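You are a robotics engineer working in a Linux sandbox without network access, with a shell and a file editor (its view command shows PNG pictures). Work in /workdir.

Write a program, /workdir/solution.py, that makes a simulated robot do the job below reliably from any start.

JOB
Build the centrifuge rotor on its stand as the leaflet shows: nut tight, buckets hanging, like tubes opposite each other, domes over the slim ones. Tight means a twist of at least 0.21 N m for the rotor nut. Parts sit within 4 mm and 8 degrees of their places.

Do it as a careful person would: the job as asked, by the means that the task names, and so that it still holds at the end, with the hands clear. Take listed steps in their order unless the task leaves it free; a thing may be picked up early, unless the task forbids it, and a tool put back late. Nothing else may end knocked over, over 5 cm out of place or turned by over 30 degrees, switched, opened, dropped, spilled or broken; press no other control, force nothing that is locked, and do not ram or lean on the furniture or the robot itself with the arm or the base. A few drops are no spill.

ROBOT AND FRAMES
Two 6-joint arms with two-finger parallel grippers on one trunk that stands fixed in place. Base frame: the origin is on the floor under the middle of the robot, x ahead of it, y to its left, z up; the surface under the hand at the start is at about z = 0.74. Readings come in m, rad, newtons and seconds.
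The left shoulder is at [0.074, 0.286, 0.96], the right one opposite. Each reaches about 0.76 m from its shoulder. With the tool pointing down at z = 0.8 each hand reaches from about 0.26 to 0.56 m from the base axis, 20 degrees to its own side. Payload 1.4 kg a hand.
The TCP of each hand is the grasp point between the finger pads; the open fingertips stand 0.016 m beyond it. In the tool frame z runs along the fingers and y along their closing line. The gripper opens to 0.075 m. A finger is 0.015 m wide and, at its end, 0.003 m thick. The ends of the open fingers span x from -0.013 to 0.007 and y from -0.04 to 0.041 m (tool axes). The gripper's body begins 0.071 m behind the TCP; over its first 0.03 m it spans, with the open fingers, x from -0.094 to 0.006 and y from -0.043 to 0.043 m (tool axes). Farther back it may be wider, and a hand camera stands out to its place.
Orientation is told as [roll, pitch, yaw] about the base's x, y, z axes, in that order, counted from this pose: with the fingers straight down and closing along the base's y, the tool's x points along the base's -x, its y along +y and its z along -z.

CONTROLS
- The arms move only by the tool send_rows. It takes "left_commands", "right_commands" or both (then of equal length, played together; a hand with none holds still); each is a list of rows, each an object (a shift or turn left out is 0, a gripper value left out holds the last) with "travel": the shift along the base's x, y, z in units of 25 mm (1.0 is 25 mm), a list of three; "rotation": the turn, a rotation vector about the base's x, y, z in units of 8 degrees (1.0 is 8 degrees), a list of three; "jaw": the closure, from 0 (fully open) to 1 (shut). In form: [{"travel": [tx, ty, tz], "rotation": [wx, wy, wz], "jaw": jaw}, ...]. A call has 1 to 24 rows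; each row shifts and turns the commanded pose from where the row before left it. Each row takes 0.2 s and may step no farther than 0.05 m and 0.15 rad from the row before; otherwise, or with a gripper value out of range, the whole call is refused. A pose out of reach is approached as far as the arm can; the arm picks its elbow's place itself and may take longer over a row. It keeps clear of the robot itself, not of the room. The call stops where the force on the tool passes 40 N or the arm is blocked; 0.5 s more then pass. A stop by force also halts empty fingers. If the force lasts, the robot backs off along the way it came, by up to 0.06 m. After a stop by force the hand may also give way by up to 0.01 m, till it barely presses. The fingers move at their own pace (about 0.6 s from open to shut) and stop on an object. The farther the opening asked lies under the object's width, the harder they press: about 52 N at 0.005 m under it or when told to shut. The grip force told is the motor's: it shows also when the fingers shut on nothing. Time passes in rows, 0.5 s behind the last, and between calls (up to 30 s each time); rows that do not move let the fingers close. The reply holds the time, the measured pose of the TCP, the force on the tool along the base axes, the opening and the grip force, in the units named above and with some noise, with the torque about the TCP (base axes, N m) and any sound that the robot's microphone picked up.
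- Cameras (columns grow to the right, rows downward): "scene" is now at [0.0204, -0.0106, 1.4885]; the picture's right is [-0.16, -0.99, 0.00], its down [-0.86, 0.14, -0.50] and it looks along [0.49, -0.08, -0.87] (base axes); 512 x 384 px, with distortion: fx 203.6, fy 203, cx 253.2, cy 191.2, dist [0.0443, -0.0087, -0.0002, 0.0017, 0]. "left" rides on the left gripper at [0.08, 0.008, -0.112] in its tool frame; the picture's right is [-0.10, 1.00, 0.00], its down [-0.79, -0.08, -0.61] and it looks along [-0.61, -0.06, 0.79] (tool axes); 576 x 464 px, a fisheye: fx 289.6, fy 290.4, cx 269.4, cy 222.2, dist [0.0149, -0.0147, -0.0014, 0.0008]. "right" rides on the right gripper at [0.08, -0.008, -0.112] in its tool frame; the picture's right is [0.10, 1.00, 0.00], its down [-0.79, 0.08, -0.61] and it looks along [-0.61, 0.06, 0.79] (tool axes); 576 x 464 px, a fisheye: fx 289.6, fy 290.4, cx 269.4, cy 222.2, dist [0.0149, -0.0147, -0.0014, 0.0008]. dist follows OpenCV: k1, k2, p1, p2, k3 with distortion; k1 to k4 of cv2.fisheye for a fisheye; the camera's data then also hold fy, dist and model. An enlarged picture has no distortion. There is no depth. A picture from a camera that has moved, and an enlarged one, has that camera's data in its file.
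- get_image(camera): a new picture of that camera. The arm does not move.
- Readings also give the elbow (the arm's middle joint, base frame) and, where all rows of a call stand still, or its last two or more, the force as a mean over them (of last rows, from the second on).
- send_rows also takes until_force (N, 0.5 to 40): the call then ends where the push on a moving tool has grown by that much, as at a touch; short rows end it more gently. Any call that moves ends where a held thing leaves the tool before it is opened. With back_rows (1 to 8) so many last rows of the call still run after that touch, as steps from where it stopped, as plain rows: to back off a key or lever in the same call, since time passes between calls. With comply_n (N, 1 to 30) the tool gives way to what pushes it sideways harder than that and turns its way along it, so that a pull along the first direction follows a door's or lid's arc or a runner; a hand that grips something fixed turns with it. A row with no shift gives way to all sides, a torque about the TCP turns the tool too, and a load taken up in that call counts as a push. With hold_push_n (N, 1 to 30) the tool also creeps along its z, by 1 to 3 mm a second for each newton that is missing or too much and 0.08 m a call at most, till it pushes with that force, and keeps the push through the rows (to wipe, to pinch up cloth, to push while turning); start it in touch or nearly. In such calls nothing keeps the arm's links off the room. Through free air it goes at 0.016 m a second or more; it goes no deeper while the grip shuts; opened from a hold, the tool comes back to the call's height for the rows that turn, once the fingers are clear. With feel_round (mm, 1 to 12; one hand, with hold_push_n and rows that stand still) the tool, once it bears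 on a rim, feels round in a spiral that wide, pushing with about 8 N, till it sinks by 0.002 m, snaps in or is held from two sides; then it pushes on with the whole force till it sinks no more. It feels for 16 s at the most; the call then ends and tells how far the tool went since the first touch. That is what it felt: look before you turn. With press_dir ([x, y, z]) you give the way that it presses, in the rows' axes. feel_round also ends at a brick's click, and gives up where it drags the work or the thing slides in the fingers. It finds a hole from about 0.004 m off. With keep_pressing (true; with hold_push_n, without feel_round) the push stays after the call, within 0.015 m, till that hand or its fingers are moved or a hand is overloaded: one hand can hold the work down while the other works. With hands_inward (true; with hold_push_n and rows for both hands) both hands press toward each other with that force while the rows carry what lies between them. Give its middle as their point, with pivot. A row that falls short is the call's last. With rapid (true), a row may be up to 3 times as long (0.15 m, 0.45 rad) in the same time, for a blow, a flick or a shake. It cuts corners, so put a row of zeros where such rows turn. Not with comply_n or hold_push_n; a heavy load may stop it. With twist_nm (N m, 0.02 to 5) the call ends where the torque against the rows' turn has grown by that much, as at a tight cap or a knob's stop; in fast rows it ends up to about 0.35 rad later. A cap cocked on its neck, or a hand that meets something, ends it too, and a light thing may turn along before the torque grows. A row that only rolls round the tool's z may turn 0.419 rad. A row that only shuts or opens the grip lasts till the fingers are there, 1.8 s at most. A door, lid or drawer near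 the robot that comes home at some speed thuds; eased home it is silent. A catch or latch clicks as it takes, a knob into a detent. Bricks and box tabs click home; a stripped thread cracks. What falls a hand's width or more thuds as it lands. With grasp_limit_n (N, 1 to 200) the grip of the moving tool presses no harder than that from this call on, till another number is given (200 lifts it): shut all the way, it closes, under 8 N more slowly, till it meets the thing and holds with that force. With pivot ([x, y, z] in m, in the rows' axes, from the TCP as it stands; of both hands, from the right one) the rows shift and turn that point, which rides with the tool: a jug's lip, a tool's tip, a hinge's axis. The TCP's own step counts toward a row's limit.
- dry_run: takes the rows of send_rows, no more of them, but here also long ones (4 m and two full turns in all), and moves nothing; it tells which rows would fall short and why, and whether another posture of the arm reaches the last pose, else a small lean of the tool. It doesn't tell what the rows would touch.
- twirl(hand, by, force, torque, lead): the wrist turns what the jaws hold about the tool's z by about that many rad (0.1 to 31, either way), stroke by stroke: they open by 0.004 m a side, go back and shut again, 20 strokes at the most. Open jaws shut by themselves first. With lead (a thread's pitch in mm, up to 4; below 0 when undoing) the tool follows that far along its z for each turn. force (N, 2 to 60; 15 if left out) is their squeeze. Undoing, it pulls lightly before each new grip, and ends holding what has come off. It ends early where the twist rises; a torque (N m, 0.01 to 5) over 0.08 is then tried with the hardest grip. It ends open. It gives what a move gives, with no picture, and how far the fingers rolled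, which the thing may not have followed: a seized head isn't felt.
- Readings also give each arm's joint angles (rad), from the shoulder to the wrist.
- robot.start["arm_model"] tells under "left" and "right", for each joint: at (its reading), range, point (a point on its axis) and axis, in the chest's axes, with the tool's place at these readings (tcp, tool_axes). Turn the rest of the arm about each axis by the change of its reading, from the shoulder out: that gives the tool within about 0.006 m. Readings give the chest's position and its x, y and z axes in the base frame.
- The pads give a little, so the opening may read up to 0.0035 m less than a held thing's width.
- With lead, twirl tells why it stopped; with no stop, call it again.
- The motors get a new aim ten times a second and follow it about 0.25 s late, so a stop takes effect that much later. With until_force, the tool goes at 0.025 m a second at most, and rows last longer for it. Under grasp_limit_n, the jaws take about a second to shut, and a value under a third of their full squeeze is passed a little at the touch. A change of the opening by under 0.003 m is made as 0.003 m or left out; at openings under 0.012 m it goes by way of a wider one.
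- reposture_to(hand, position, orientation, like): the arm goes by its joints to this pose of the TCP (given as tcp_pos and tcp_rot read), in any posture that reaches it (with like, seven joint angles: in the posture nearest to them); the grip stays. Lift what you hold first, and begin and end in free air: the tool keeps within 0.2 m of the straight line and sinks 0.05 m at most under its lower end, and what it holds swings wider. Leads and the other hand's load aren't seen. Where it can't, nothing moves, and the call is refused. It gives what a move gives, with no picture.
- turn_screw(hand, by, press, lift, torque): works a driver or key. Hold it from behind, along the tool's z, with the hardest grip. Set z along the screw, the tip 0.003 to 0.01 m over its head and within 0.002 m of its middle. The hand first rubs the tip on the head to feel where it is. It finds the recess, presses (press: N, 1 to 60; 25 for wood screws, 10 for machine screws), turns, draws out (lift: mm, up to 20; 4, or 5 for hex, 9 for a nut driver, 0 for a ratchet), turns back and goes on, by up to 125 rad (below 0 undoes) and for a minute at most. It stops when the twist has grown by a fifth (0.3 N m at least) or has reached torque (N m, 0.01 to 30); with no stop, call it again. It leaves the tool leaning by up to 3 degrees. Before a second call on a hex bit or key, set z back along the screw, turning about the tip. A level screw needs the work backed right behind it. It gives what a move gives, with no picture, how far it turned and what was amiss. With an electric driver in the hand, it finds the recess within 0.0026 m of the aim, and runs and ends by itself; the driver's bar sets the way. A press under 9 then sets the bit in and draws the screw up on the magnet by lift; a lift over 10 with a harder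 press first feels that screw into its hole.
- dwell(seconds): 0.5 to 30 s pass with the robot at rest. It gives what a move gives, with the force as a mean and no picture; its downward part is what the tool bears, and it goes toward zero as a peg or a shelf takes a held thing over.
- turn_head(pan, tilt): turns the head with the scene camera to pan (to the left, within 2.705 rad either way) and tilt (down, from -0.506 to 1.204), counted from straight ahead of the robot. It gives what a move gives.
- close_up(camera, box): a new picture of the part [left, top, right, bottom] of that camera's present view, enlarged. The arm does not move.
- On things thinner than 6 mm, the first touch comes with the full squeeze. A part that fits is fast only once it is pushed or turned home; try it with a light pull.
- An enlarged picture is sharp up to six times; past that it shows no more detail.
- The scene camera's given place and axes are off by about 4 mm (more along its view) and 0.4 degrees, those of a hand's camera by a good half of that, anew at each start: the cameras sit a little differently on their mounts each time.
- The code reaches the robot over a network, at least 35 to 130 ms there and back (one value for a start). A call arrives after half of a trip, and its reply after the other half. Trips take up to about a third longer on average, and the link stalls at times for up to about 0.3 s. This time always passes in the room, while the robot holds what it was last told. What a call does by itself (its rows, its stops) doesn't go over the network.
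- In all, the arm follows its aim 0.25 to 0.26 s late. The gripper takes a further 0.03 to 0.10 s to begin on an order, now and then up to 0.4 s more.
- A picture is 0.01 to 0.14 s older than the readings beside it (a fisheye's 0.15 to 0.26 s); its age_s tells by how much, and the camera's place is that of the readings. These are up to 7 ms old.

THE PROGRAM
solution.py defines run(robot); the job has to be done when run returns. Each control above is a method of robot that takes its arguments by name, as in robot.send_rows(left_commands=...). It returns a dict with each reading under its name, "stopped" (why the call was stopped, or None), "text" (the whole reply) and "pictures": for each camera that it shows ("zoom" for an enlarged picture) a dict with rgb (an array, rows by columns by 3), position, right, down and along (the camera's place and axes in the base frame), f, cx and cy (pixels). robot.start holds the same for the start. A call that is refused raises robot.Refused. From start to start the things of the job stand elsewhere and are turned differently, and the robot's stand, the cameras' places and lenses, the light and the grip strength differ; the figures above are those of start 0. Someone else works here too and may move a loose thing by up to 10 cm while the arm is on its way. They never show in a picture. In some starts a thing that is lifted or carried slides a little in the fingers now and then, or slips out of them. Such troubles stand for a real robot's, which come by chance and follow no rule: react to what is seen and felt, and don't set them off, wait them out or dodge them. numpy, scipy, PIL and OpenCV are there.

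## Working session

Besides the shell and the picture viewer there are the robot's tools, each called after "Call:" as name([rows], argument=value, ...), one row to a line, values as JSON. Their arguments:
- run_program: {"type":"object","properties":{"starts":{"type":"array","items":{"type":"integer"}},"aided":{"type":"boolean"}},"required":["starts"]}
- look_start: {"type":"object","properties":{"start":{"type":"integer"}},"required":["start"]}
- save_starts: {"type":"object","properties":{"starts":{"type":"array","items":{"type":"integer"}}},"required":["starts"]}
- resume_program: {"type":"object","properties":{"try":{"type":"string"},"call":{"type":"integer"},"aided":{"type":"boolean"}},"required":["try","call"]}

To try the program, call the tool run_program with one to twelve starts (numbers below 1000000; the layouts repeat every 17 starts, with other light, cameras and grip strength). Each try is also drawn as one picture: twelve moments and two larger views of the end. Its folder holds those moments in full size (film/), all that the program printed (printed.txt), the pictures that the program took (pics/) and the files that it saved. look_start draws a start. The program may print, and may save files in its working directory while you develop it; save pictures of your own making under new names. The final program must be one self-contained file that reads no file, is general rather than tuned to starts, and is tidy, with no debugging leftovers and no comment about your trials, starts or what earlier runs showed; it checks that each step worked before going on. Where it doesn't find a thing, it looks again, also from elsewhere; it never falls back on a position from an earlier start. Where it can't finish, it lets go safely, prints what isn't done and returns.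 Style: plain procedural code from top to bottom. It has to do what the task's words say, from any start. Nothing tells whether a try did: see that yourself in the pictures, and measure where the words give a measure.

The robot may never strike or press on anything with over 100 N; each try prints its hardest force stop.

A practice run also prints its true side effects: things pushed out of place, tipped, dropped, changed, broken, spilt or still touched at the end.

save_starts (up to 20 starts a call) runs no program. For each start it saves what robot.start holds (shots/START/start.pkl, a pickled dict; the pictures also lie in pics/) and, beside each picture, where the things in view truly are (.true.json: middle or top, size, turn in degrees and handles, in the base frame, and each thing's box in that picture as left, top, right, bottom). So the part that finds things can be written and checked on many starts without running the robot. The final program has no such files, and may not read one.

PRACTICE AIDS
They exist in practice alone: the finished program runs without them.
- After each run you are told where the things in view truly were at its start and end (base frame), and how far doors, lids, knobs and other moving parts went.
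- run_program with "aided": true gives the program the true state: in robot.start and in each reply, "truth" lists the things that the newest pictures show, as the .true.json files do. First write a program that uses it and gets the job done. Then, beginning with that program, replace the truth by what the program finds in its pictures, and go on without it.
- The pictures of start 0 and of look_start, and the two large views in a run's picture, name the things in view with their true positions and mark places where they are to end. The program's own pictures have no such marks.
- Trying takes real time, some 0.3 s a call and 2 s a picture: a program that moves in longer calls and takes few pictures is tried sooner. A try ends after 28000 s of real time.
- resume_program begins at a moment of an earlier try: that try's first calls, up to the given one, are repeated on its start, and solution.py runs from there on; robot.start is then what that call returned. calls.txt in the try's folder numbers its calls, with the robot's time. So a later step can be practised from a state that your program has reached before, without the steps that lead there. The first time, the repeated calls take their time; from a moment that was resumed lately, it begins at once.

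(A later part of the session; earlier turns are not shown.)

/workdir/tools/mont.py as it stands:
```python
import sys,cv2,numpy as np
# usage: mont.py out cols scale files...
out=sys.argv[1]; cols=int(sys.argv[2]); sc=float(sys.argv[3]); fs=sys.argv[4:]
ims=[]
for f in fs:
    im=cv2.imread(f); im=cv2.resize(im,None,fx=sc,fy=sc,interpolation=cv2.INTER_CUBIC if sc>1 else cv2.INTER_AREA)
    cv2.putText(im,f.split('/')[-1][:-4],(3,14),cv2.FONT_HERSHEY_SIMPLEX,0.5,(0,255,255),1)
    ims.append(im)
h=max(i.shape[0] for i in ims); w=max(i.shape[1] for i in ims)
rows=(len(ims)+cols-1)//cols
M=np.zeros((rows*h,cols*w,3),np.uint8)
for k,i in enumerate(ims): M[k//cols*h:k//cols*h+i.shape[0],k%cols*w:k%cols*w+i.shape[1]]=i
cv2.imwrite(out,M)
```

View /workdir/view/a.png

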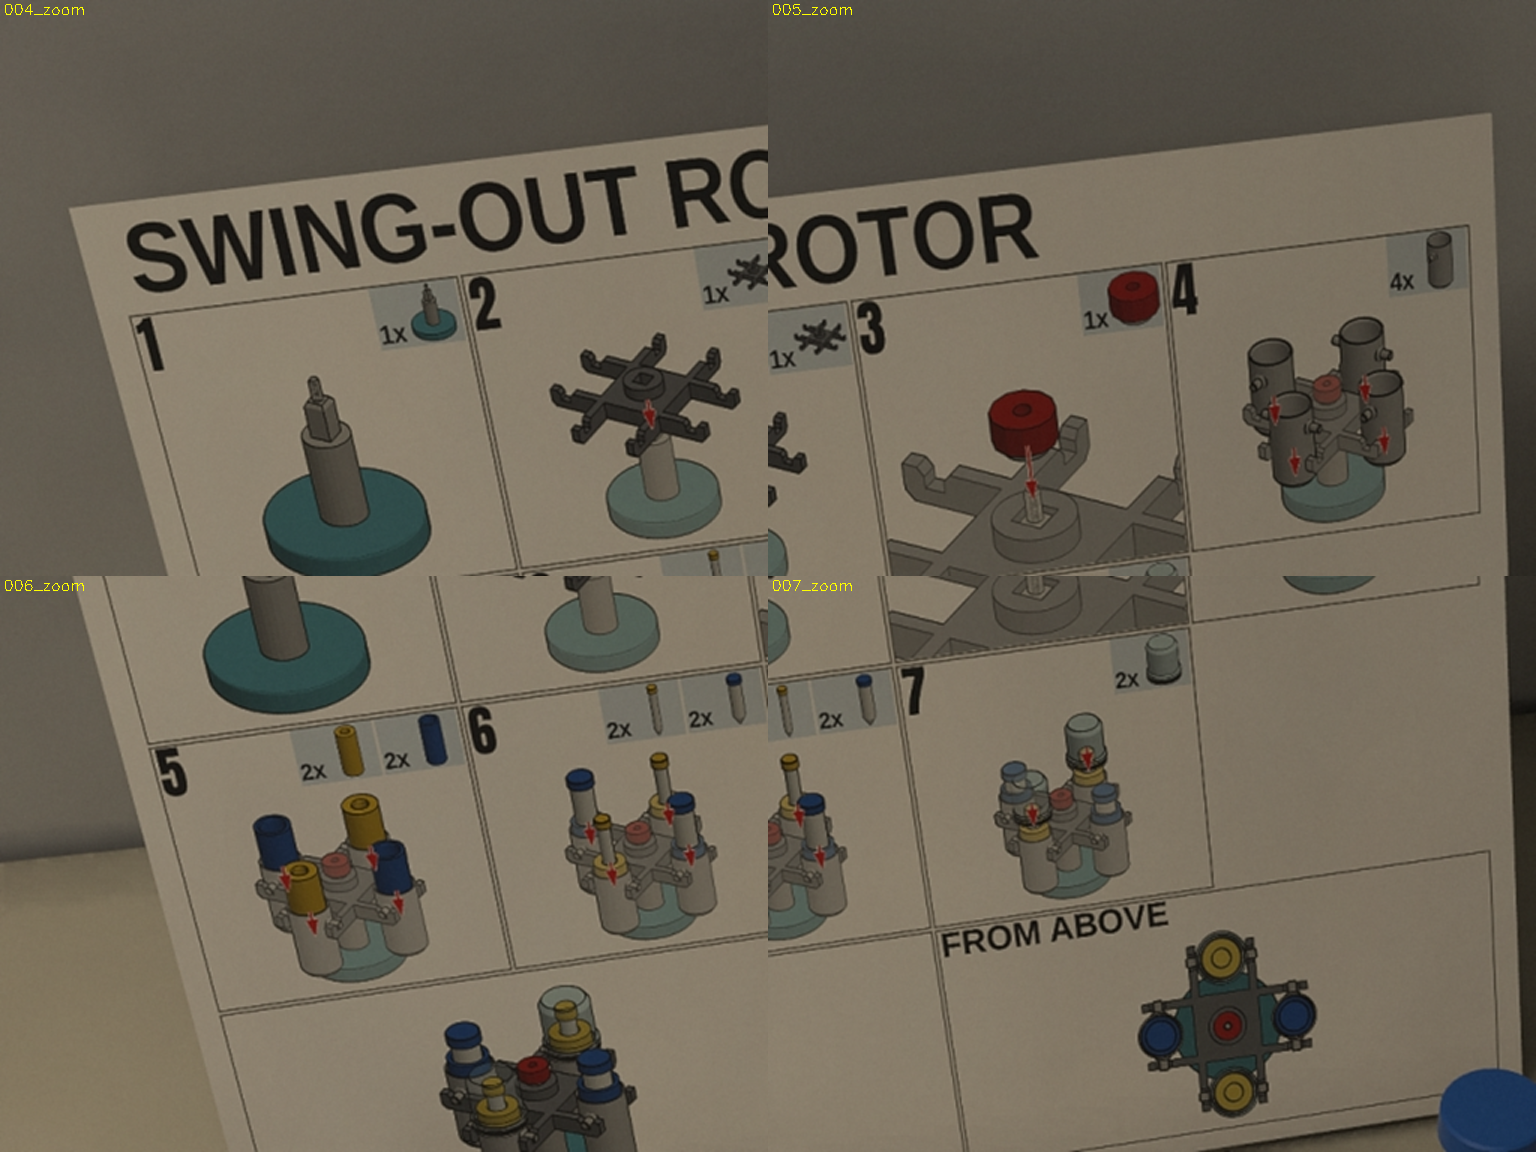

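View /workdir/view/b.png

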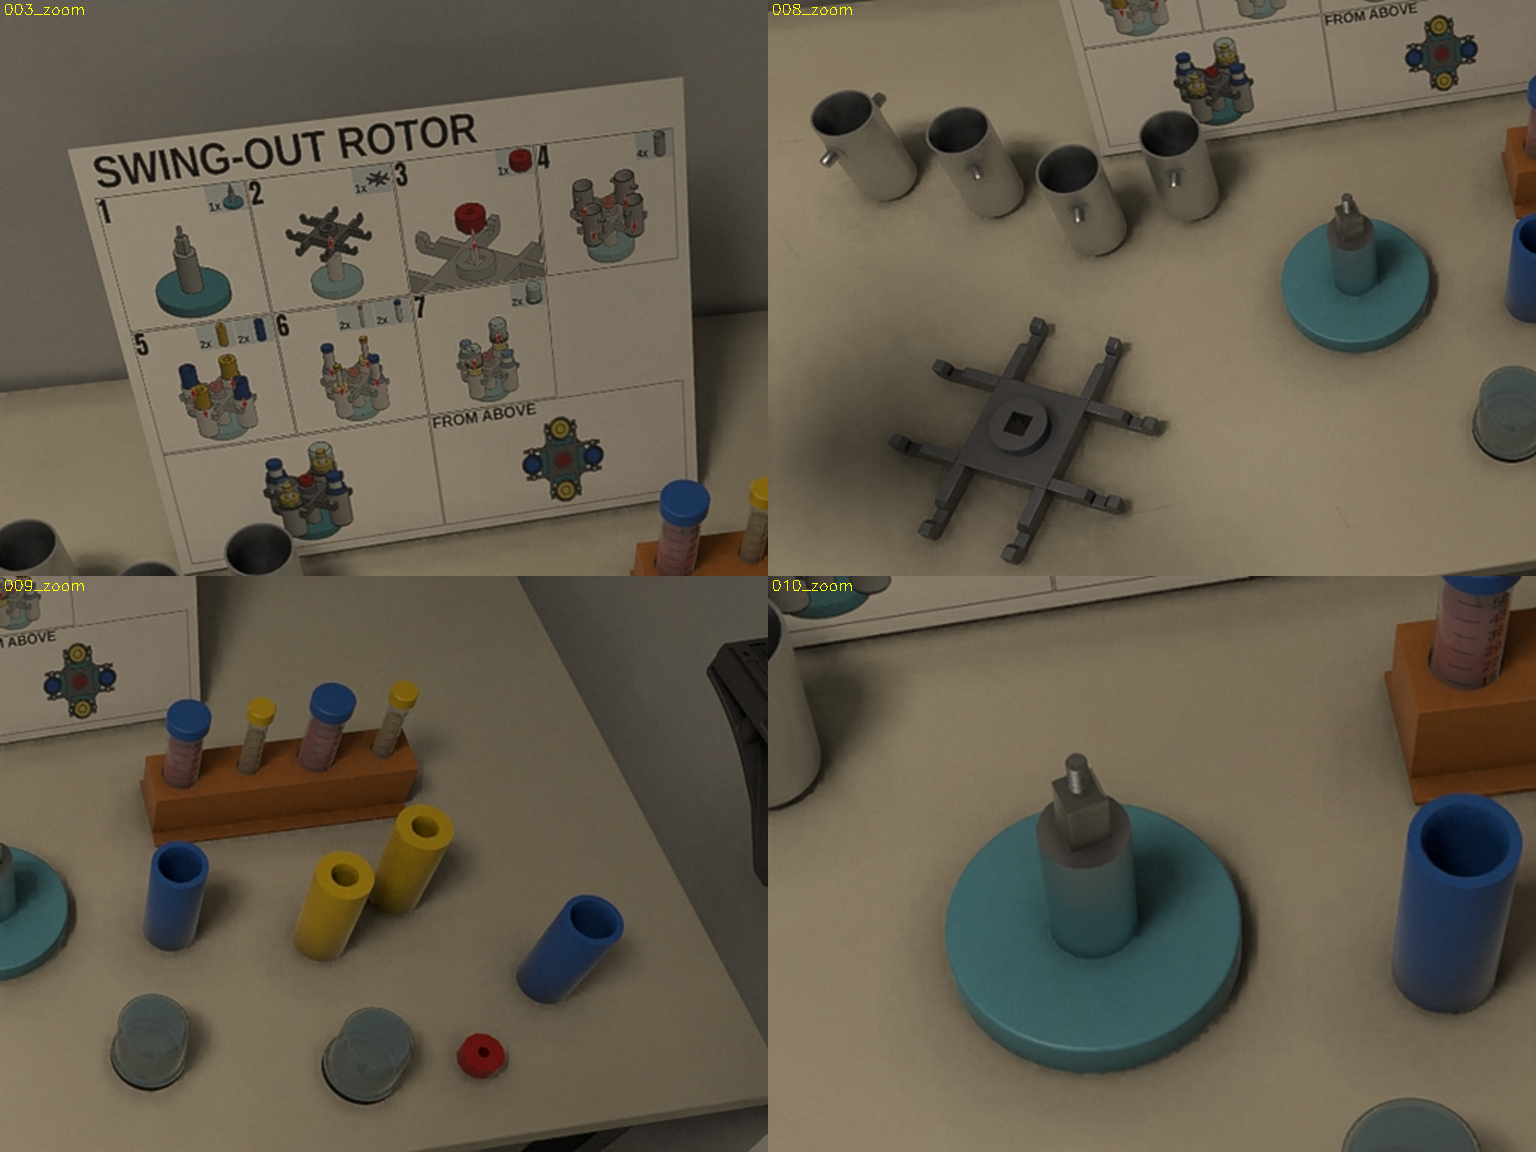

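```bash
cd /workdir; cat > tools/kin.py <<'E'
import numpy as np, pickle
from scipy.spatial.transform import Rotation as Rot
def rv(v): return Rot.from_rotvec(v).as_matrix()
def make(model,chest):
    m=dict(at=np.array(model['at']),rng=np.array(model['range']),pt=np.array(model['point'])+chest,ax=np.array(model['axis']),tcp=np.array(model['tcp'])+chest,R=np.array(model['tool_axes']).T)
    return m
def fk(m,q,full=False):
    R=np.eye(3);t=np.zeros(3);P=[];A=[]
    for j in range(7):
        a=R@m['ax'][j];p=R@m['pt'][j]+t;P.append(p);A.append(a)
        if j==2: continue
        Q=rv(a/np.linalg.norm(a)*(q[j]-m['at'][j]))
        R=Q@R;t=Q@(t-p)+p
    if full: return R@m['tcp']+t,R@m['R'],np.array(P),np.array(A)
    return R@m['tcp']+t,R@m['R']
if __name__=='__main__':
    np.set_printoptions(precision=4,suppress=True)
    for s in range(0,6):
        d=pickle.load(open(f'shots/{s}/start.pkl','rb'))
        for h in ('left','right'):
            m=make(d['arm_model'][h],np.array(d['chest position']))
            q=np.array([0,0,0,np.pi/2,np.pi/2,np.pi/2,0])
            p,R,P,A=fk(m,q,True)
            if s==0: print(h,p,R,P,A,sep='\n')
            else: print(s,h,p,P[3],P[4],d['chest position'])
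E
python3 tools/kin.py
```

```text
left
[0.2809 0.2999 1.0437]
[[-1.     -0.      0.0001]
 [ 0.      1.      0.0001]
 [-0.0001  0.0001 -1.    ]]
[[0.0599 0.2999 0.9191]
 [0.0798 0.2999 0.96  ]
 [0.0798 0.2999 0.96  ]
 [0.0799 0.2999 1.224 ]
 [0.3249 0.2999 1.2841]
 [0.3644 0.2999 1.21  ]
 [0.3249 0.2999 1.1748]]
[[ 0.      0.     -1.    ]
 [-0.      1.      0.    ]
 [ 0.      0.      0.    ]
 [-0.      1.      0.    ]
 [-0.      1.      0.    ]
 [ 1.      0.      0.0001]
 [-0.0001 -0.0001  1.    ]]
right
[ 0.281  -0.3001  1.0437]
[[-1.      0.      0.0001]
 [ 0.      1.      0.    ]
 [-0.0001  0.     -1.    ]]
[[ 0.0599 -0.3001  0.9191]
 [ 0.0799 -0.3     0.96  ]
 [ 0.0799 -0.3     0.96  ]
 [ 0.0799 -0.3001  1.224 ]
 [ 0.3249 -0.3001  1.284 ]
 [ 0.3644 -0.3002  1.2101]
 [ 0.3249 -0.3001  1.1747]]
[[ 0.      0.      1.    ]
 [ 0.0001  1.0001  0.    ]
 [ 0.      0.      0.    ]
 [ 0.0001  1.0001  0.    ]
 [ 0.0001  1.0001  0.    ]
 [-1.      0.     -0.0001]
 [ 0.0001  0.     -1.    ]]
1 left [0.2809 0.3001 1.0438] [0.0798 0.3001 1.224 ] [0.3248 0.3001 1.2841] [-0.0001, 0.0001, 0.96]
1 right [ 0.2809 -0.2999  1.0437] [ 0.0799 -0.2999  1.224 ] [ 0.3249 -0.2999  1.284 ] [-0.0001, 0.0001, 0.96]
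2 left [0.281  0.2999 1.0439] [0.08   0.2998 1.2242] [0.325  0.3    1.2842] [-0.0, -0.0001, 0.9602]
2 right [ 0.281  -0.3001  1.0439] [ 0.0799 -0.3001  1.2242] [ 0.325  -0.3001  1.2842] [-0.0, -0.0001, 0.9602]
3 left [0.2812 0.3003 1.0438] [0.0802 0.3003 1.2241] [0.3252 0.3003 1.2841] [0.0002, 0.0003, 0.9601]
3 right [ 0.2811 -0.2996  1.0438] [ 0.0802 -0.2996  1.2241] [ 0.3252 -0.2996  1.2841] [0.0002, 0.0003, 0.9601]
4 left [0.2812 0.2999 1.0438] [0.0802 0.3    1.224 ] [0.3252 0.3    1.2841] [0.0002, -0.0, 0.9601]
4 right [ 0.2812 -0.3     1.0438] [ 0.0802 -0.3     1.2241] [ 0.3252 -0.2999  1.2841] [0.0002, -0.0, 0.9601]
5 left [0.281  0.3001 1.0439] [0.08   0.3    1.2242] [0.325  0.3    1.2842] [0.0, 0.0001, 0.9602]
5 right [ 0.281  -0.3     1.0439] [ 0.08   -0.2999  1.2242] [ 0.325  -0.2999  1.2842] [0.0, 0.0001, 0.9602]
```

```bash
cd /workdir; cat > lib.py <<'E'
import numpy as np, cv2, pickle
from scipy.spatial.transform import Rotation as Rot
np.set_printoptions(precision=4,suppress=True,linewidth=160)
R0=np.diag([-1.,1,-1])
SH={'left':np.array([0.06,0.3]),'right':np.array([0.06,-0.3])}
S={}
def rv(v): return Rot.from_rotvec(np.asarray(v,float)).as_matrix()
def lg(R): return Rot.from_matrix(R).as_rotvec()
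def ori(tilt,az):
    return rv([0,0,az])@rv([0,-tilt,0])@R0
def init(robot):
    S['robot']=robot; S['r']=robot.start; S['log']=[]
def note(r):
    if 'left_tcp_pos' in r: S['r']=r
    return r
def pose(h,r=None):
    r=r or S['r']
    return np.array(r[h+'_tcp_pos']),Rot.from_euler('xyz',r[h+'_tcp_rot']).as_matrix()@R0
def rows(h,dp,dw,n=None,jaw=None,speed=0.03,wspeed=0.12):
    if n is None: n=max(1,int(np.ceil(max(np.linalg.norm(dp)/speed,np.linalg.norm(dw)/wspeed))))
    row={'travel':list(np.array(dp)/n/0.025),'rotation':list(np.array(dw)/n/np.radians(8))}
    if jaw is not None: row['jaw']=jaw
    return [dict(row) for _ in range(n)]
def send(h,rw,**k):
    for i in range(0,len(rw),24):
        r=note(S['robot'].send_rows(**{h+'_commands':rw[i:i+24]},**k))
        if r['stopped']: print('STOP',r['stopped']); break
    return r
def goto(h,p,R=None,jaw=None,speed=0.03,**k):
    p0,Q=pose(h)
    dw=np.zeros(3) if R is None else lg(R@Q.T)
    return send(h,rows(h,np.array(p)-p0,dw,jaw=jaw,speed=speed),**k)
def err(h,p,R):
    p0,Q=pose(h); return (p0-p)*1000,np.degrees(lg(Q@R.T))
def az_of(h,p):
    d=np.array(p[:2])-SH[h]; return np.arctan2(d[1],d[0])
def project(c,P):
    P=np.atleast_2d(P)-np.array(c['position'])
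    X=np.stack([P@np.array(c['right']),P@np.array(c['down']),P@np.array(c['along'])],-1)
    fy=c.get('fy',c['f'])
    if c.get('model')=='fisheye':
        r=np.hypot(X[:,0],X[:,1]); th=np.arctan2(r,X[:,2]); k=c['dist']
        s=th*(1+k[0]*th**2+k[1]*th**4+k[2]*th**6+k[3]*th**8)/np.maximum(r,1e-9)
        x,y=X[:,0]*s,X[:,1]*s
    else:
        x,y=X[:,0]/X[:,2],X[:,1]/X[:,2]
        if 'dist' in c:
            k1,k2,p1,p2,k3=c['dist']; r2=x*x+y*y; s=1+k1*r2+k2*r2**2+k3*r2**3
            x,y=x*s+2*p1*x*y+p2*(r2+2*x*x),y*s+p1*(r2+2*y*y)+2*p2*x*y
    return np.stack([c['f']*x+c['cx'],fy*y+c['cy']],-1)
def keep(r,tag):
    S['log'].append((tag,{k:v for k,v in S['r'].items() if k not in('pictures','text')},r['pictures'],r.get('truth')))
def snap(cam,tag=''):
    r=S['robot'].get_image(camera=cam); keep(r,tag); return r['pictures'][cam]
def zoom(cam,box,tag=''):
    r=S['robot'].close_up(camera=cam,box=[float(b) for b in box]); keep(r,tag); return r['pictures']['zoom']
def zoom_at(cam,pic,P,half,tag=''):
    u=project(pic,P)[0]; H,W=pic['rgb'].shape[:2]; hv=half*H/W
    u=[np.clip(u[0],half,W-half),np.clip(u[1],hv,H-hv)]
    return zoom(cam,[u[0]-half,u[1]-hv,u[0]+half,u[1]+hv],tag)
def save(): pickle.dump(S['log'],open('log.pkl','wb'))
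def truth(name,r=None):
    t=(r or S['robot'].start)['truth']
    return [x for x in t if x['name']==name]
E
cat > solution.py <<'E'
import sys; sys.path.insert(0,'/workdir')
from lib import *
def run(robot):
    init(robot)
    print(robot.start['truth'][:3])
    st=np.array([0.485,-0.025,0.74]); yk=np.array([0.391,0.235,0.74])
    goto('right',[0.28,-0.45,1.0],ori(0,0))
    # yoke from several sides
    for tilt,az,d,z in [(-0.2,0,-0.02,0.87),(0.5,0,-0.05,0.84),(0.9,-0.2,-0.03,0.86)]:
        p=yk+[d,0,z-0.74]; R=ori(tilt,az)
        goto('left',p,R); print(err('left',p,R)); r=note(robot.dwell(seconds=0.5))
        pic=snap('left','yoke')
        z=zoom_at('left',pic,yk+[0,0,0.015],150,'yoke'); print({k:(v if k!='rgb' else v.shape) for k,v in z.items()}); print({k:(v if k!='rgb' else v.shape) for k,v in pic.items()})
        zoom_at('left',pic,yk+[0,0,0.025],60,'hub')
        zoom_at('left',pic,yk+[-0.08,0,0.015],80,'fork')
    b=np.array([0.575,0.184,0.74])
    for tilt,az,d,z in [(0.5,-0.2,-0.05,0.90),(0.9,-0.2,-0.08,0.87)]:
        p=b+[d,0,z-0.74]; R=ori(tilt,az)
        goto('left',p,R); print(err('left',p,R)); r=note(robot.dwell(seconds=0.5))
        pic=snap('left','bucket')
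        zoom_at('left',pic,b+[0,0,0.05],90,'bucket')
    p=np.array([0.42,0.03,0.93]);R=ori(0.8,-0.65)
    goto('left',p,R); print(err('left',p,R)); r=note(robot.dwell(seconds=0.5))
    pic=snap('left','stand')
    zoom_at('left',pic,st+[0,0,0.06],130,'stand')
    zoom_at('left',pic,st+[0,0,0.11],50,'stand')
    sc=snap('scene')
    zoom_at('scene',sc,p+[-0.05,0.03,0.05],70,'hand')
    goto('right',[0.30,-0.2,0.95],ori(1.2,1.0))
    pic=snap('right','hand')
    zoom_at('right',pic,p+[-0.05,0.03,0.05],150,'hand')
    save()
E
```

```text
(no output)
```

Call:
run_program(starts=[0], aided=true)

```text
start 0: the program ran to its end; ended at 25 s after 37 calls; force stops 0; side effects: none; picture: runs/004_start0/film.png
truly, at the start (base frame, m): rotor stand middle [0.485, -0.025, 0.804], turned -75.0 degrees; rotor yoke middle [0.391, 0.235, 0.755], turned -115.0 degrees; rotor bucket middle [0.66, 0.364, 0.784], turned -120.0 degrees; blue tube adapter middle [0.452, -0.164, 0.787], turned -77.0 degrees; wide spin tube middle [0.57, -0.194, 0.803], turned -90.0 degrees; rotor bucket middle [0.628, 0.271, 0.784], turned -71.0 degrees; yellow tube adapter middle [0.457, -0.355, 0.787], turned -83.0 degrees; slim spin tube middle [0.57, -0.252, 0.803], turned -90.0 degrees; aerosol dome middle [0.344, -0.126, 0.77], turned -54.0 degrees; rotor bucket middle [0.575, 0.184, 0.784], turned -85.0 degrees; blue tube adapter middle [0.359, -0.448, 0.787], turned -124.0 degrees; wide spin tube middle [0.569, -0.31, 0.803], turned -90.0 degrees; rotor bucket middle [0.598, 0.105, 0.784], turned -92.0 degrees; yellow tube adapter middle [0.424, -0.282, 0.787], turned -92.0 degrees; slim spin tube middle [0.569, -0.368, 0.803], turned -90.0 degrees; aerosol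 dome middle [0.308, -0.282, 0.77], turned -98.0 degrees
truly, at the end (base frame, m): rotor stand middle [0.485, -0.025, 0.804], turned -75.0 degrees; rotor yoke middle [0.391, 0.235, 0.755], turned -115.0 degrees; rotor bucket middle [0.66, 0.364, 0.784], turned -120.0 degrees; blue tube adapter middle [0.452, -0.164, 0.787], turned -77.0 degrees; wide spin tube middle [0.57, -0.194, 0.803], turned -90.0 degrees; rotor bucket middle [0.628, 0.271, 0.784], turned -71.0 degrees; yellow tube adapter middle [0.457, -0.355, 0.787], turned -83.0 degrees; slim spin tube middle [0.57, -0.252, 0.803], turned -90.0 degrees; aerosol dome middle [0.344, -0.126, 0.77], turned -54.0 degrees; rotor bucket middle [0.575, 0.184, 0.784], turned -85.0 degrees; blue tube adapter middle [0.359, -0.448, 0.787], turned -124.0 degrees; wide spin tube middle [0.569, -0.31, 0.803], turned -90.0 degrees; rotor bucket middle [0.598, 0.105, 0.784], turned -92.0 degrees; yellow tube adapter middle [0.424, -0.282, 0.787], turned -92.0 degrees; slim spin tube middle [0.569, -0.368, 0.803], turned -90.0 degrees; aerosol dome middle [0.308, -0.282, 0.77], turned -98.0 degrees
aw': -75.0, 'tilt': 0, 'foot_top_z': [0.74, 0.869]}, {'name': 'rotor yoke', 'centre': [0.391, 0.235, 0.755], 'size': [0.184, 0.184, 0.03], 'yaw': -115.0, 'tilt': 0, 'foot_top_z': [0.74, 0.77]}, {'name': 'rotor bucket', 'centre': [0.66, 0.364, 0.784], 'size': [0.05, 0.078, 0.088], 'yaw': -120.0, 'tilt': 0, 'foot_top_z': [0.74, 0.828]}]
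(array([-0.7, -2.1, -1.5]), array([-0.1125, -0.1718, -0.092 ]))
{'position': array([0.3141, 0.2413, 0.9943]), 'right': array([ 0.0948,  0.9952, -0.0231]), 'down': array([ 0.8911, -0.0745,  0.4477]), 'along': array([ 0.4439, -0.0629, -0.8939]), 'f': 443.6, 'cx': 269.6, 'cy': 381.2, 'age_s': 0.199, 'rgb': (576, 576, 3)}
{'position': array([0.3141, 0.2413, 0.9943]), 'right': array([ 0.0948,  0.9952, -0.0231]), 'down': array([ 0.8911, -0.0745,  0.4477]), 'along': array([ 0.4439, -0.0629, -0.8939]), 'f': 289.6, 'cx': 269.4, 'cy': 222.2, 'fy': 290.4, 'dist': array([ 0.0149, -0.0147, -0.0014,  0.0008]), 'model': 'fisheye', 'age_s': 0.205, 'rgb': (464, 576, 3)}
(array([ 0.7,  2.2, -0.2]), array([-0.2524,  0.5728, -0.0788]))
{'position': array([0.2184, 0.245 , 0.9013]), 'right': array([0.0858, 0.9956, 0.0394]), 'down': array([ 0.4058, -0.071 ,  0.9112]), 'along': array([ 0.9099, -0.0622, -0.4101]), 'f': 410.6, 'cx': 290.8, 'cy': 451.1, 'age_s': 0.182, 'rgb': (576, 576, 3)}
{'position': array([0.2185, 0.245 , 0.9013]), 'right': array([0.0858, 0.9956, 0.0394]), 'down': array([ 0.4058, -0.071 ,  0.9112]), 'along': array([ 0.9099, -0.0622, -0.4101]), 'f': 289.6, 'cx': 269.4, 'cy': 222.2, 'fy': 290.4, 'dist': array([ 0.0149, -0.0147, -0.0014,  0.0008]), 'model': 'fisheye', 'age_s': 0.202, 'rgb': (464, 576, 3)}
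(array([ 0.2, -1.6,  0.8]), array([ 0.0473, -0.1263,  0.4336]))
{'position': array([0.2277, 0.267 , 0.8679]), 'right': array([0.2481, 0.9657, 0.0769]), 'down': array([-0.0089, -0.0771,  0.997 ]), 'along': array([ 0.9687, -0.248 , -0.0106]), 'f': 389.1, 'cx': 284.3, 'cy': 486.7, 'age_s': 0.198, 'rgb': (576, 576, 3)}
{'position': array([0.2277, 0.267 , 0.8679]), 'right': array([0.2481, 0.9657, 0.0769]), 'down': array([-0.0089, -0.0771,  0.997 ]), 'along': array([ 0.9687, -0.248 , -0.0106]), 'f': 289.6, 'cx': 269.4, 'cy': 222.2, 'fy': 290.4, 'dist': array([ 0.0149, -0.0147, -0.0014,  0.0008]), 'model': 'fisheye', 'age_s': 0.195, 'rgb': (464, 576, 3)}
(array([1.2, 1.9, 4.2]), array([ 0.1925, -0.8004, -0.2638]))
(array([-0.6, -1.7, -3.2]), array([ 0.0186,  0.9903, -0.3948]))
(array([-2.3, -0.5, -2.2]), array([-0.0543, -0.5335,  0.6326]))
```

```bash
cd /workdir; ls runs/004_start0/pics/*.png | xargs -n1 basename | tr '\n' ' '; P=runs/004_start0/pics; python3 tools/mont.py view/a.png 4 0.7 $(ls $P/*.png | sed -n 4,15p);  python3 tools/mont.py view/b.png 4 0.7 $(ls $P/*.png | sed -n 16,40p)
```

```text
000_left.png 000_right.png 000_scene.png 005_left.png 006_zoom.png 007_zoom.png 008_zoom.png 011_left.png 012_zoom.png 013_zoom.png 014_zoom.png 018_left.png 019_zoom.png 020_zoom.png 021_zoom.png 024_left.png 025_zoom.png 029_left.png 030_zoom.png 033_left.png 034_zoom.png 035_zoom.png 036_scene.png 037_zoom.png 039_right.png 040_zoom.png 
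```

View /workdir/view/a.png

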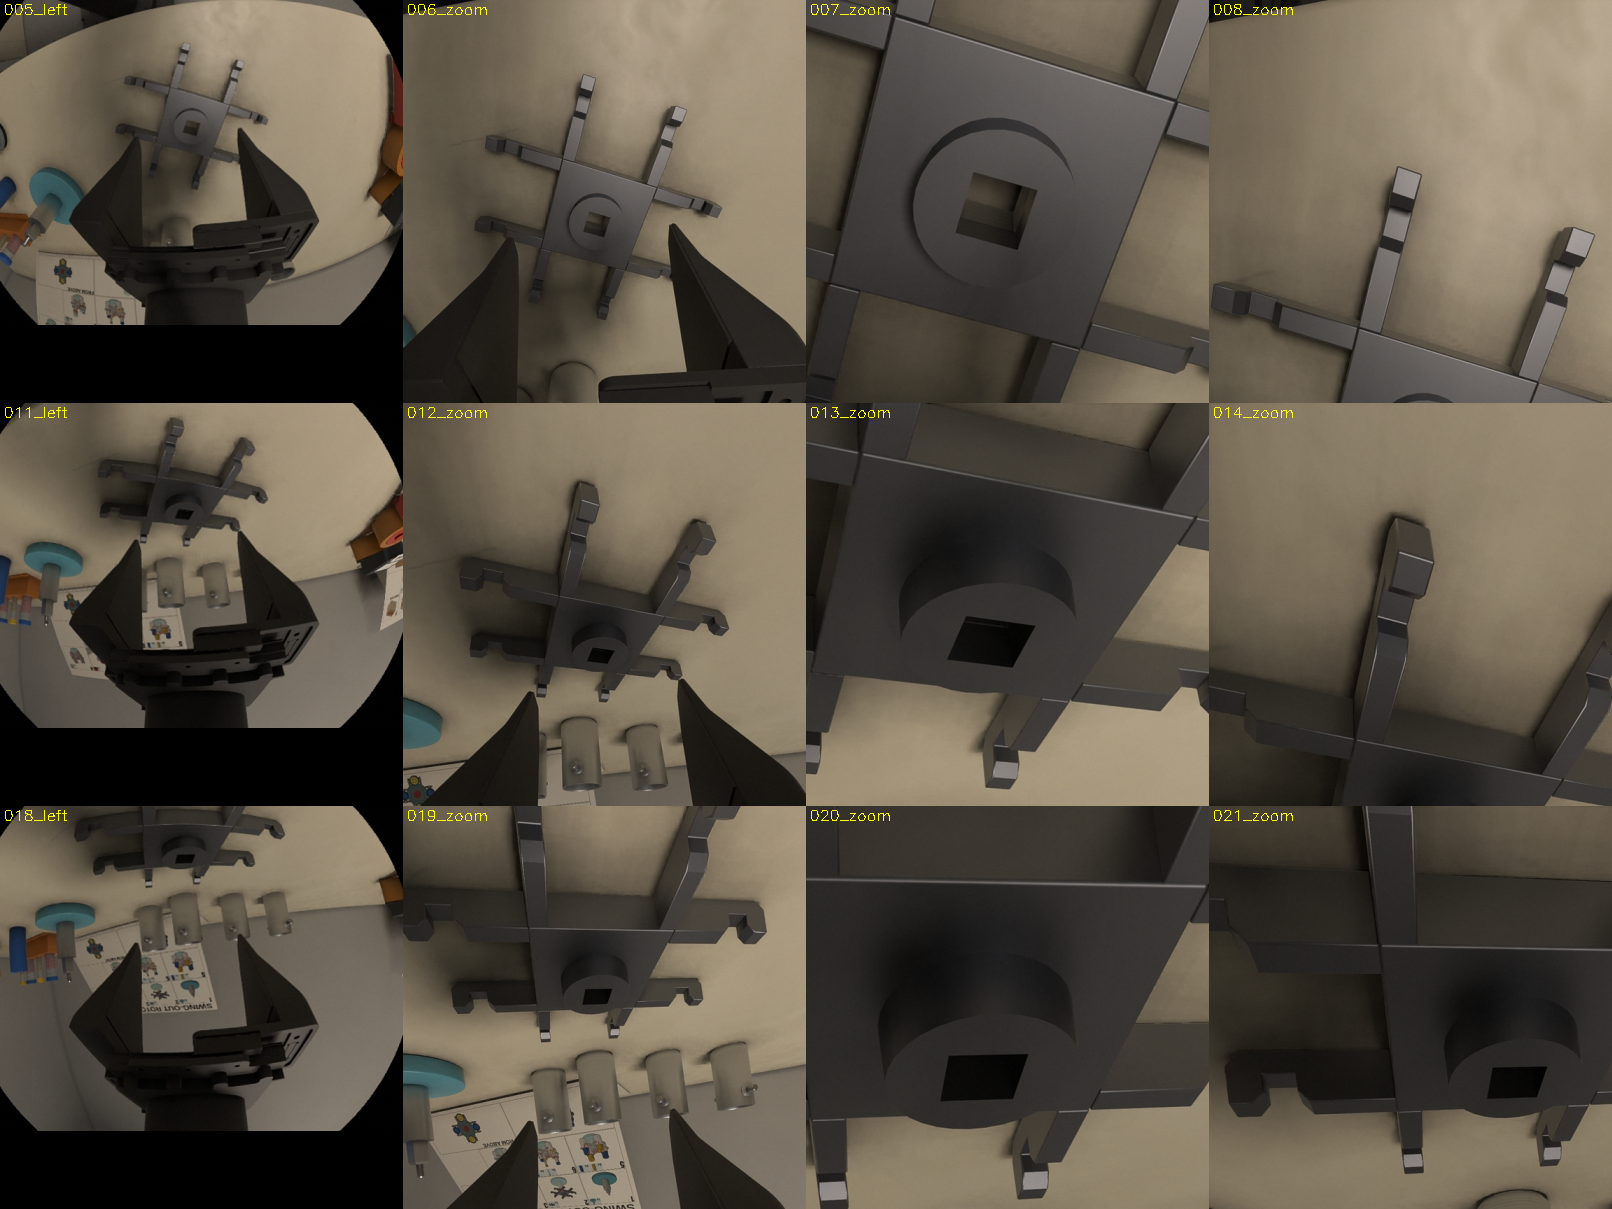

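View /workdir/view/b.png

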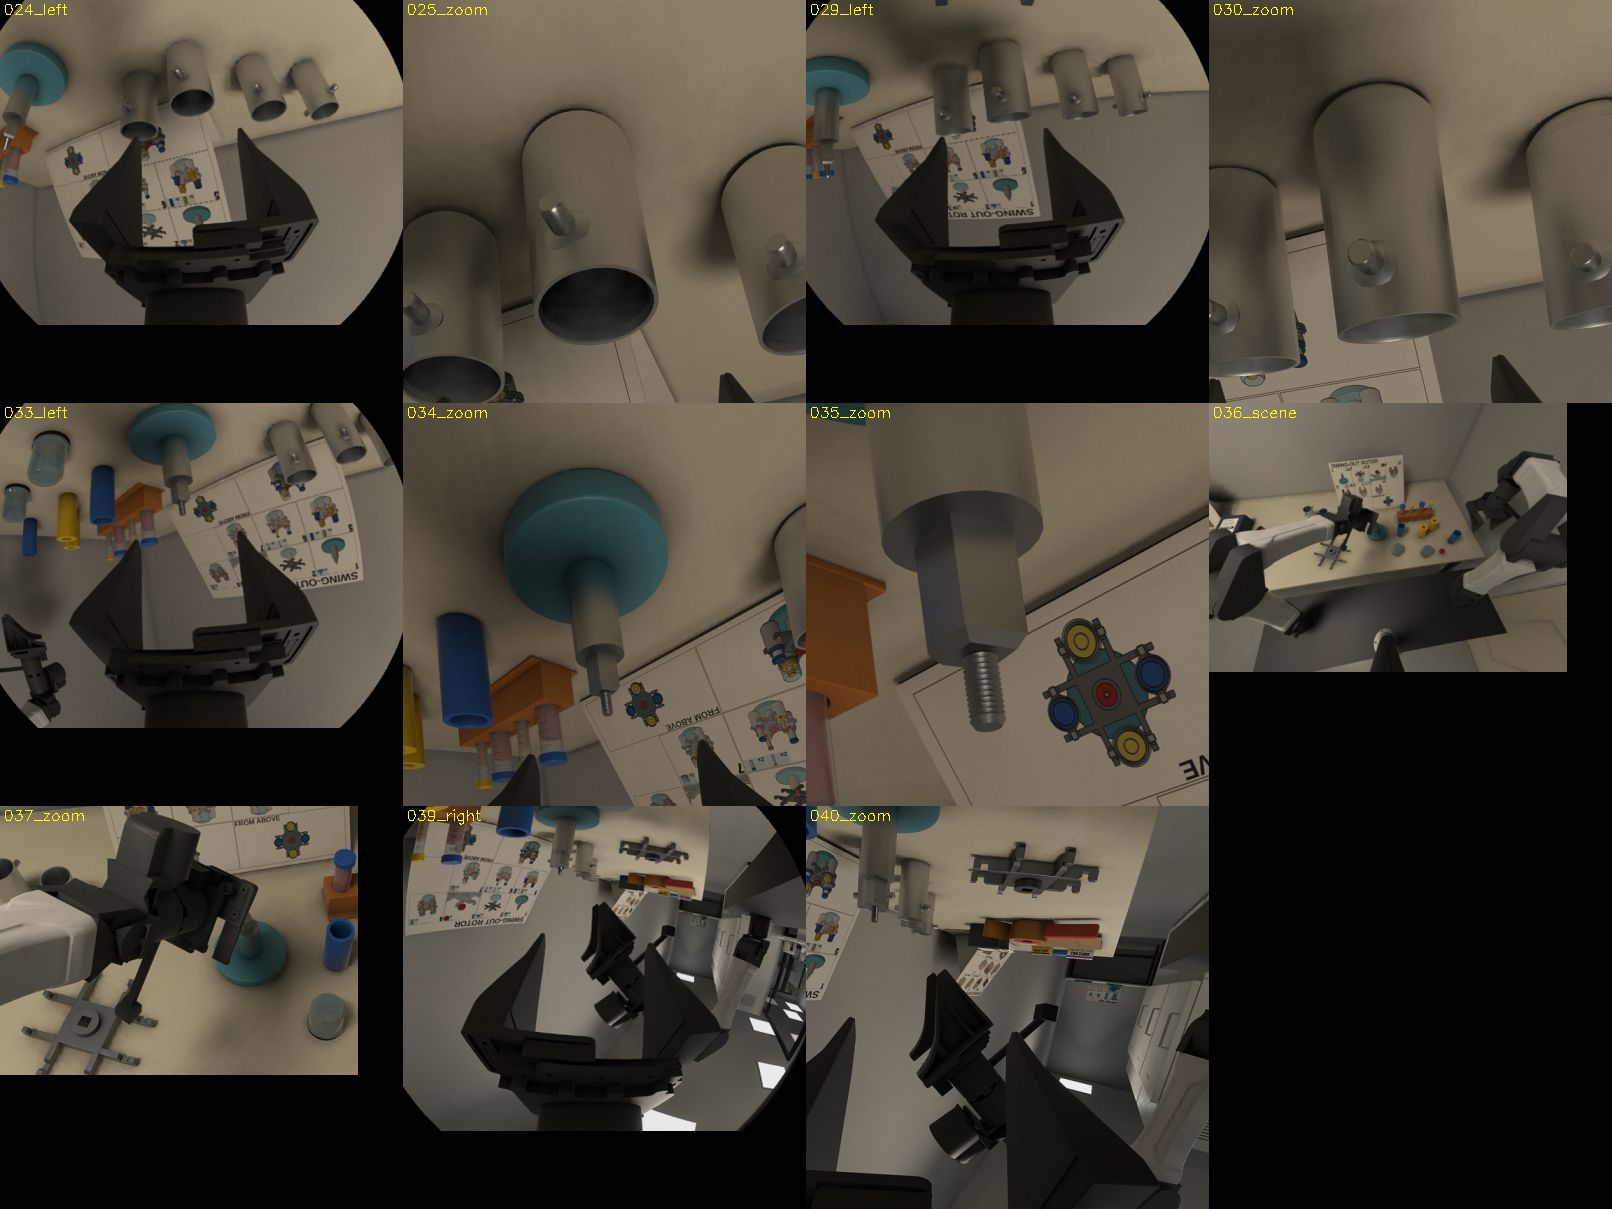

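```bash
cd /workdir; python3 tools/mont.py view/a.png 4 0.75 $(for s in 2 3 4 5 6 7 8 9 10 11 12 13 14 15 16; do echo shots/$s/pics/000_scene.png; done)
```

```text
(no output)
```

View /workdir/view/a.png

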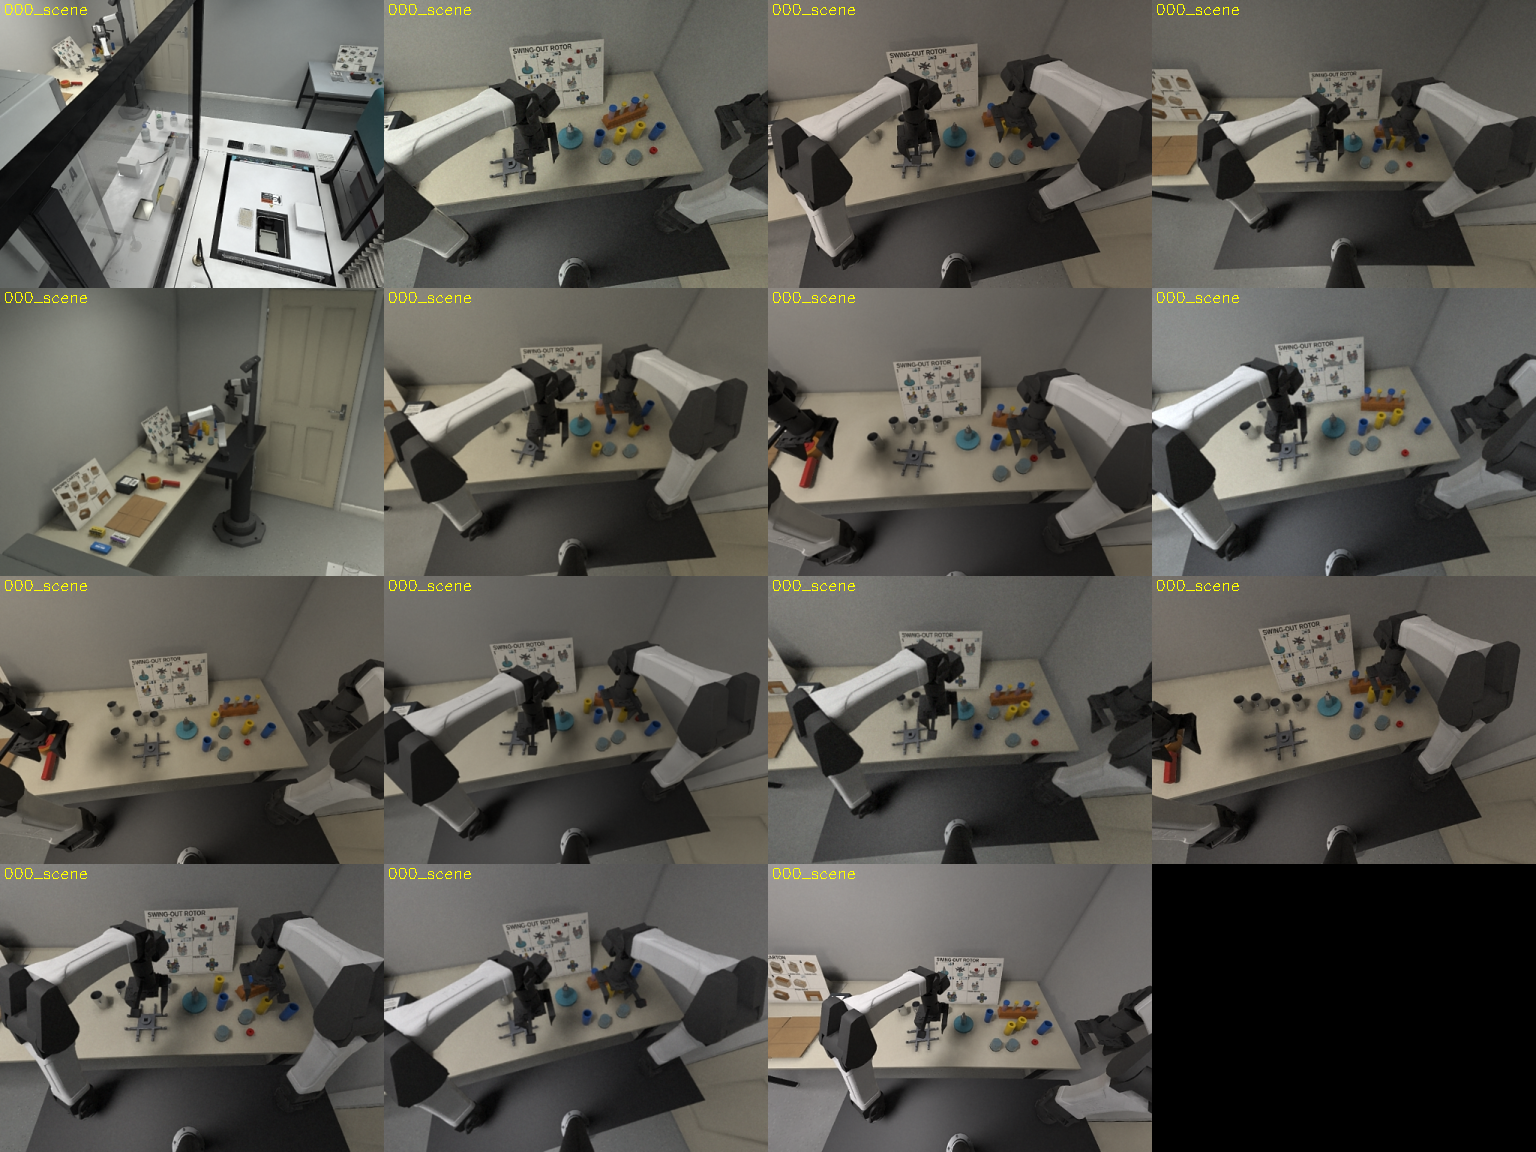

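```bash
cd /workdir; python3 - <<'E'
import pickle,numpy as np
np.set_printoptions(precision=3,suppress=True)
for s in range(17):
    d=pickle.load(open(f'shots/{s}/start.pkl','rb'))
    p=d['pictures']
    print(s,list(p),p['scene']['position'],p['scene']['along'],p['scene']['f'],p['scene']['rgb'].shape,d.get('head pan, tilt'),d['left_tcp_pos'],d['right_tcp_pos'],p['left']['f'],p['left']['cx'],p['left']['cy'],p['left']['rgb'].shape,p['left'].get('model'))
d=pickle.load(open(f'shots/2/start.pkl','rb')); print(d['text'])
E
ls shots/2/pics; cat shots/2/pics/000_scene.json
```

```text
0 ['scene', 'right', 'left'] [ 0.02  -0.011  1.488] [ 0.493 -0.079 -0.866] 203.6 (384, 512, 3) [-0.157, 1.047] [0.2711, 0.0395, 0.9724] [0.2829, -0.1768, 1.019] 289.6 269.4 222.2 (464, 576, 3) fisheye
1 ['scene', 'right', 'left'] [ 0.021 -0.011  1.489] [ 0.504 -0.084 -0.86 ] 243.2 (384, 512, 3) [-0.166, 1.035] [0.2642, 0.0681, 0.9723] [0.3225, -0.2263, 0.972] 289.6 269.4 222.2 (464, 576, 3) fisheye
2 ['scene', 'right', 'left'] [-1.566  3.051  2.321] [ 0.161 -0.725 -0.67 ] 349.2 (384, 512, 3) None [0.2668, 0.0533, 0.9724] [0.3146, -0.2365, 0.9718] 289.6 269.4 222.2 (464, 576, 3) fisheye
3 ['scene', 'right', 'left'] [ 0.021 -0.009  1.488] [ 0.493 -0.064 -0.868] 241.6 (384, 512, 3) [-0.129, 1.051] [0.2638, 0.0711, 0.972] [0.2269, -0.498, 1.0234] 289.6 269.4 222.2 (464, 576, 3) fisheye
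4 ['scene', 'right', 'left'] [ 0.02  -0.013  1.488] [ 0.488 -0.095 -0.868] 232.4 (384, 512, 3) [-0.192, 1.051] [0.2733, 0.0286, 0.9729] [0.2955, -0.2605, 0.9718] 289.6 269.4 222.2 (464, 576, 3) fisheye
5 ['scene', 'right', 'left'] [ 0.022 -0.001  1.489] [ 0.512 -0.006 -0.859] 188.7 (384, 512, 3) [-0.01, 1.033] [0.2669, 0.0566, 0.9723] [0.3209, -0.2296, 0.9719] 289.6 269.4 222.2 (464, 576, 3) fisheye
6 ['scene', 'right', 'left'] [-0.72   2.712  2.292] [ 0.362 -0.826 -0.432] 513.1 (384, 512, 3) None [0.2823, 0.4332, 0.9705] [0.2375, -0.4888, 0.9696] 289.6 269.4 222.2 (464, 576, 3) fisheye
7 ['scene', 'right', 'left'] [ 0.022 -0.006  1.489] [ 0.509 -0.046 -0.86 ] 211.4 (384, 512, 3) [-0.091, 1.035] [0.2687, 0.0522, 1.0075] [0.3592, -0.2127, 0.9717] 289.6 269.4 222.2 (464, 576, 3) fisheye
8 ['scene', 'right', 'left'] [ 0.027 -0.004  1.495] [ 0.577 -0.028 -0.817] 230.1 (384, 512, 3) [-0.049, 0.955] [0.2938, 0.4141, 1.0097] [0.3029, -0.2545, 0.9724] 289.6 269.4 222.2 (464, 576, 3) fisheye
9 ['scene', 'right', 'left'] [ 0.022 -0.012  1.49 ] [ 0.514 -0.088 -0.853] 230.9 (384, 512, 3) [-0.171, 1.023] [0.3177, 0.1012, 0.9721] [0.2324, -0.4925, 0.9715] 289.6 269.4 222.2 (464, 576, 3) fisheye
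10 ['scene', 'right', 'left'] [ 0.027 -0.007  1.496] [ 0.582 -0.056 -0.811] 209.9 (384, 512, 3) [-0.096, 0.946] [0.2801, 0.4384, 0.9987] [0.2416, -0.4835, 1.0069] 289.6 269.4 222.2 (464, 576, 3) fisheye
11 ['scene', 'right', 'left'] [ 0.022 -0.011  1.491] [ 0.519 -0.083 -0.85 ] 208.6 (384, 512, 3) [-0.159, 1.018] [0.2656, 0.0619, 0.9726] [0.3151, -0.237, 0.9721] 289.6 269.4 222.2 (464, 576, 3) fisheye
12 ['scene', 'right', 'left'] [ 0.021 -0.004  1.488] [ 0.491 -0.029 -0.871] 208.4 (384, 512, 3) [-0.059, 1.056] [0.2704, 0.0404, 1.0043] [0.2293, -0.5006, 1.0028] 289.6 269.4 222.2 (464, 576, 3) fisheye
13 ['scene', 'right', 'left'] [ 0.019 -0.015  1.488] [ 0.478 -0.114 -0.871] 231.3 (384, 512, 3) [-0.234, 1.056] [0.2905, 0.4169, 0.9707] [0.3499, -0.267, 0.9722] 289.6 269.4 222.2 (464, 576, 3) fisheye
14 ['scene', 'right', 'left'] [ 0.022 -0.002  1.49 ] [ 0.514 -0.015 -0.858] 245.7 (384, 512, 3) [-0.03, 1.031] [0.3175, 0.1063, 0.9719] [0.3617, -0.2502, 0.9719] 289.6 269.4 222.2 (464, 576, 3) fisheye
15 ['scene', 'right', 'left'] [ 0.019 -0.017  1.488] [ 0.483 -0.126 -0.867] 217.1 (384, 512, 3) [-0.255, 1.049] [0.2691, 0.0511, 0.972] [0.3025, -0.2503, 0.9719] 289.6 269.4 222.2 (464, 576, 3) fisheye
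16 ['scene', 'right', 'left'] [ 0.03  -0.     1.499] [ 0.617 -0.001 -0.787] 190.8 (384, 512, 3) [-0.002, 0.906] [0.3158, 0.1071, 0.9717] [0.2336, -0.4916, 0.9714] 289.6 269.4 222.2 (464, 576, 3) fisheye
t: 0.0
left_tcp_pos: [0.2668, 0.0533, 0.9724]
left_tcp_rot: [0.01, 0.005, -0.003]
left_contact_force: [-0.7, 0.3, 0.3]
left_torque: [0.01, 0.01, 0.03]
left_grip_width: 0.075
left_gripper_force: 0.0
left_joint angles: [0.78, 0.316, 0.0, 1.489, 1.347, 1.574, 0.775]
left_elbow: [0.1329, 0.2279, 1.211]
right_tcp_pos: [0.3146, -0.2365, 0.9718]
right_tcp_rot: [0.005, 0.002, 0.002]
right_contact_force: [0.0, -0.4, -0.2]
right_torque: [-0.02, 0.01, 0.0]
right_grip_width: 0.075
right_gripper_force: 0.1
right_joint angles: [0.208, 0.127, 0.0, 1.723, 1.293, 1.566, 0.206]
right_elbow: [0.1118, -0.2891, 1.222]
chest position: [-0.0, -0.0001, 0.9602]
chest axes: [[1.0, 0.0, 0.0], [0.0, 1.0, 0.0], [0.0, 0.0, 1.0]]
000_left.json
000_left.png
000_left.true.json
000_right.json
000_right.png
000_right.true.json
000_scene.json
000_scene.png
000_scene.true.json
{"position": [-1.566, 3.0514, 2.3208], "right": [-0.9762, -0.2169, 0.0], "down": [-0.1453, 0.6537, -0.7427], "along": [0.1611, -0.725, -0.6697], "f": 349.2, "cx": 253.2, "cy": 191.2, "fy": 348.3, "dist": [0.0443, -0.0087, -0.0002, 0.0017, 0], "model": "radial", "age_s": 0.036}
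```

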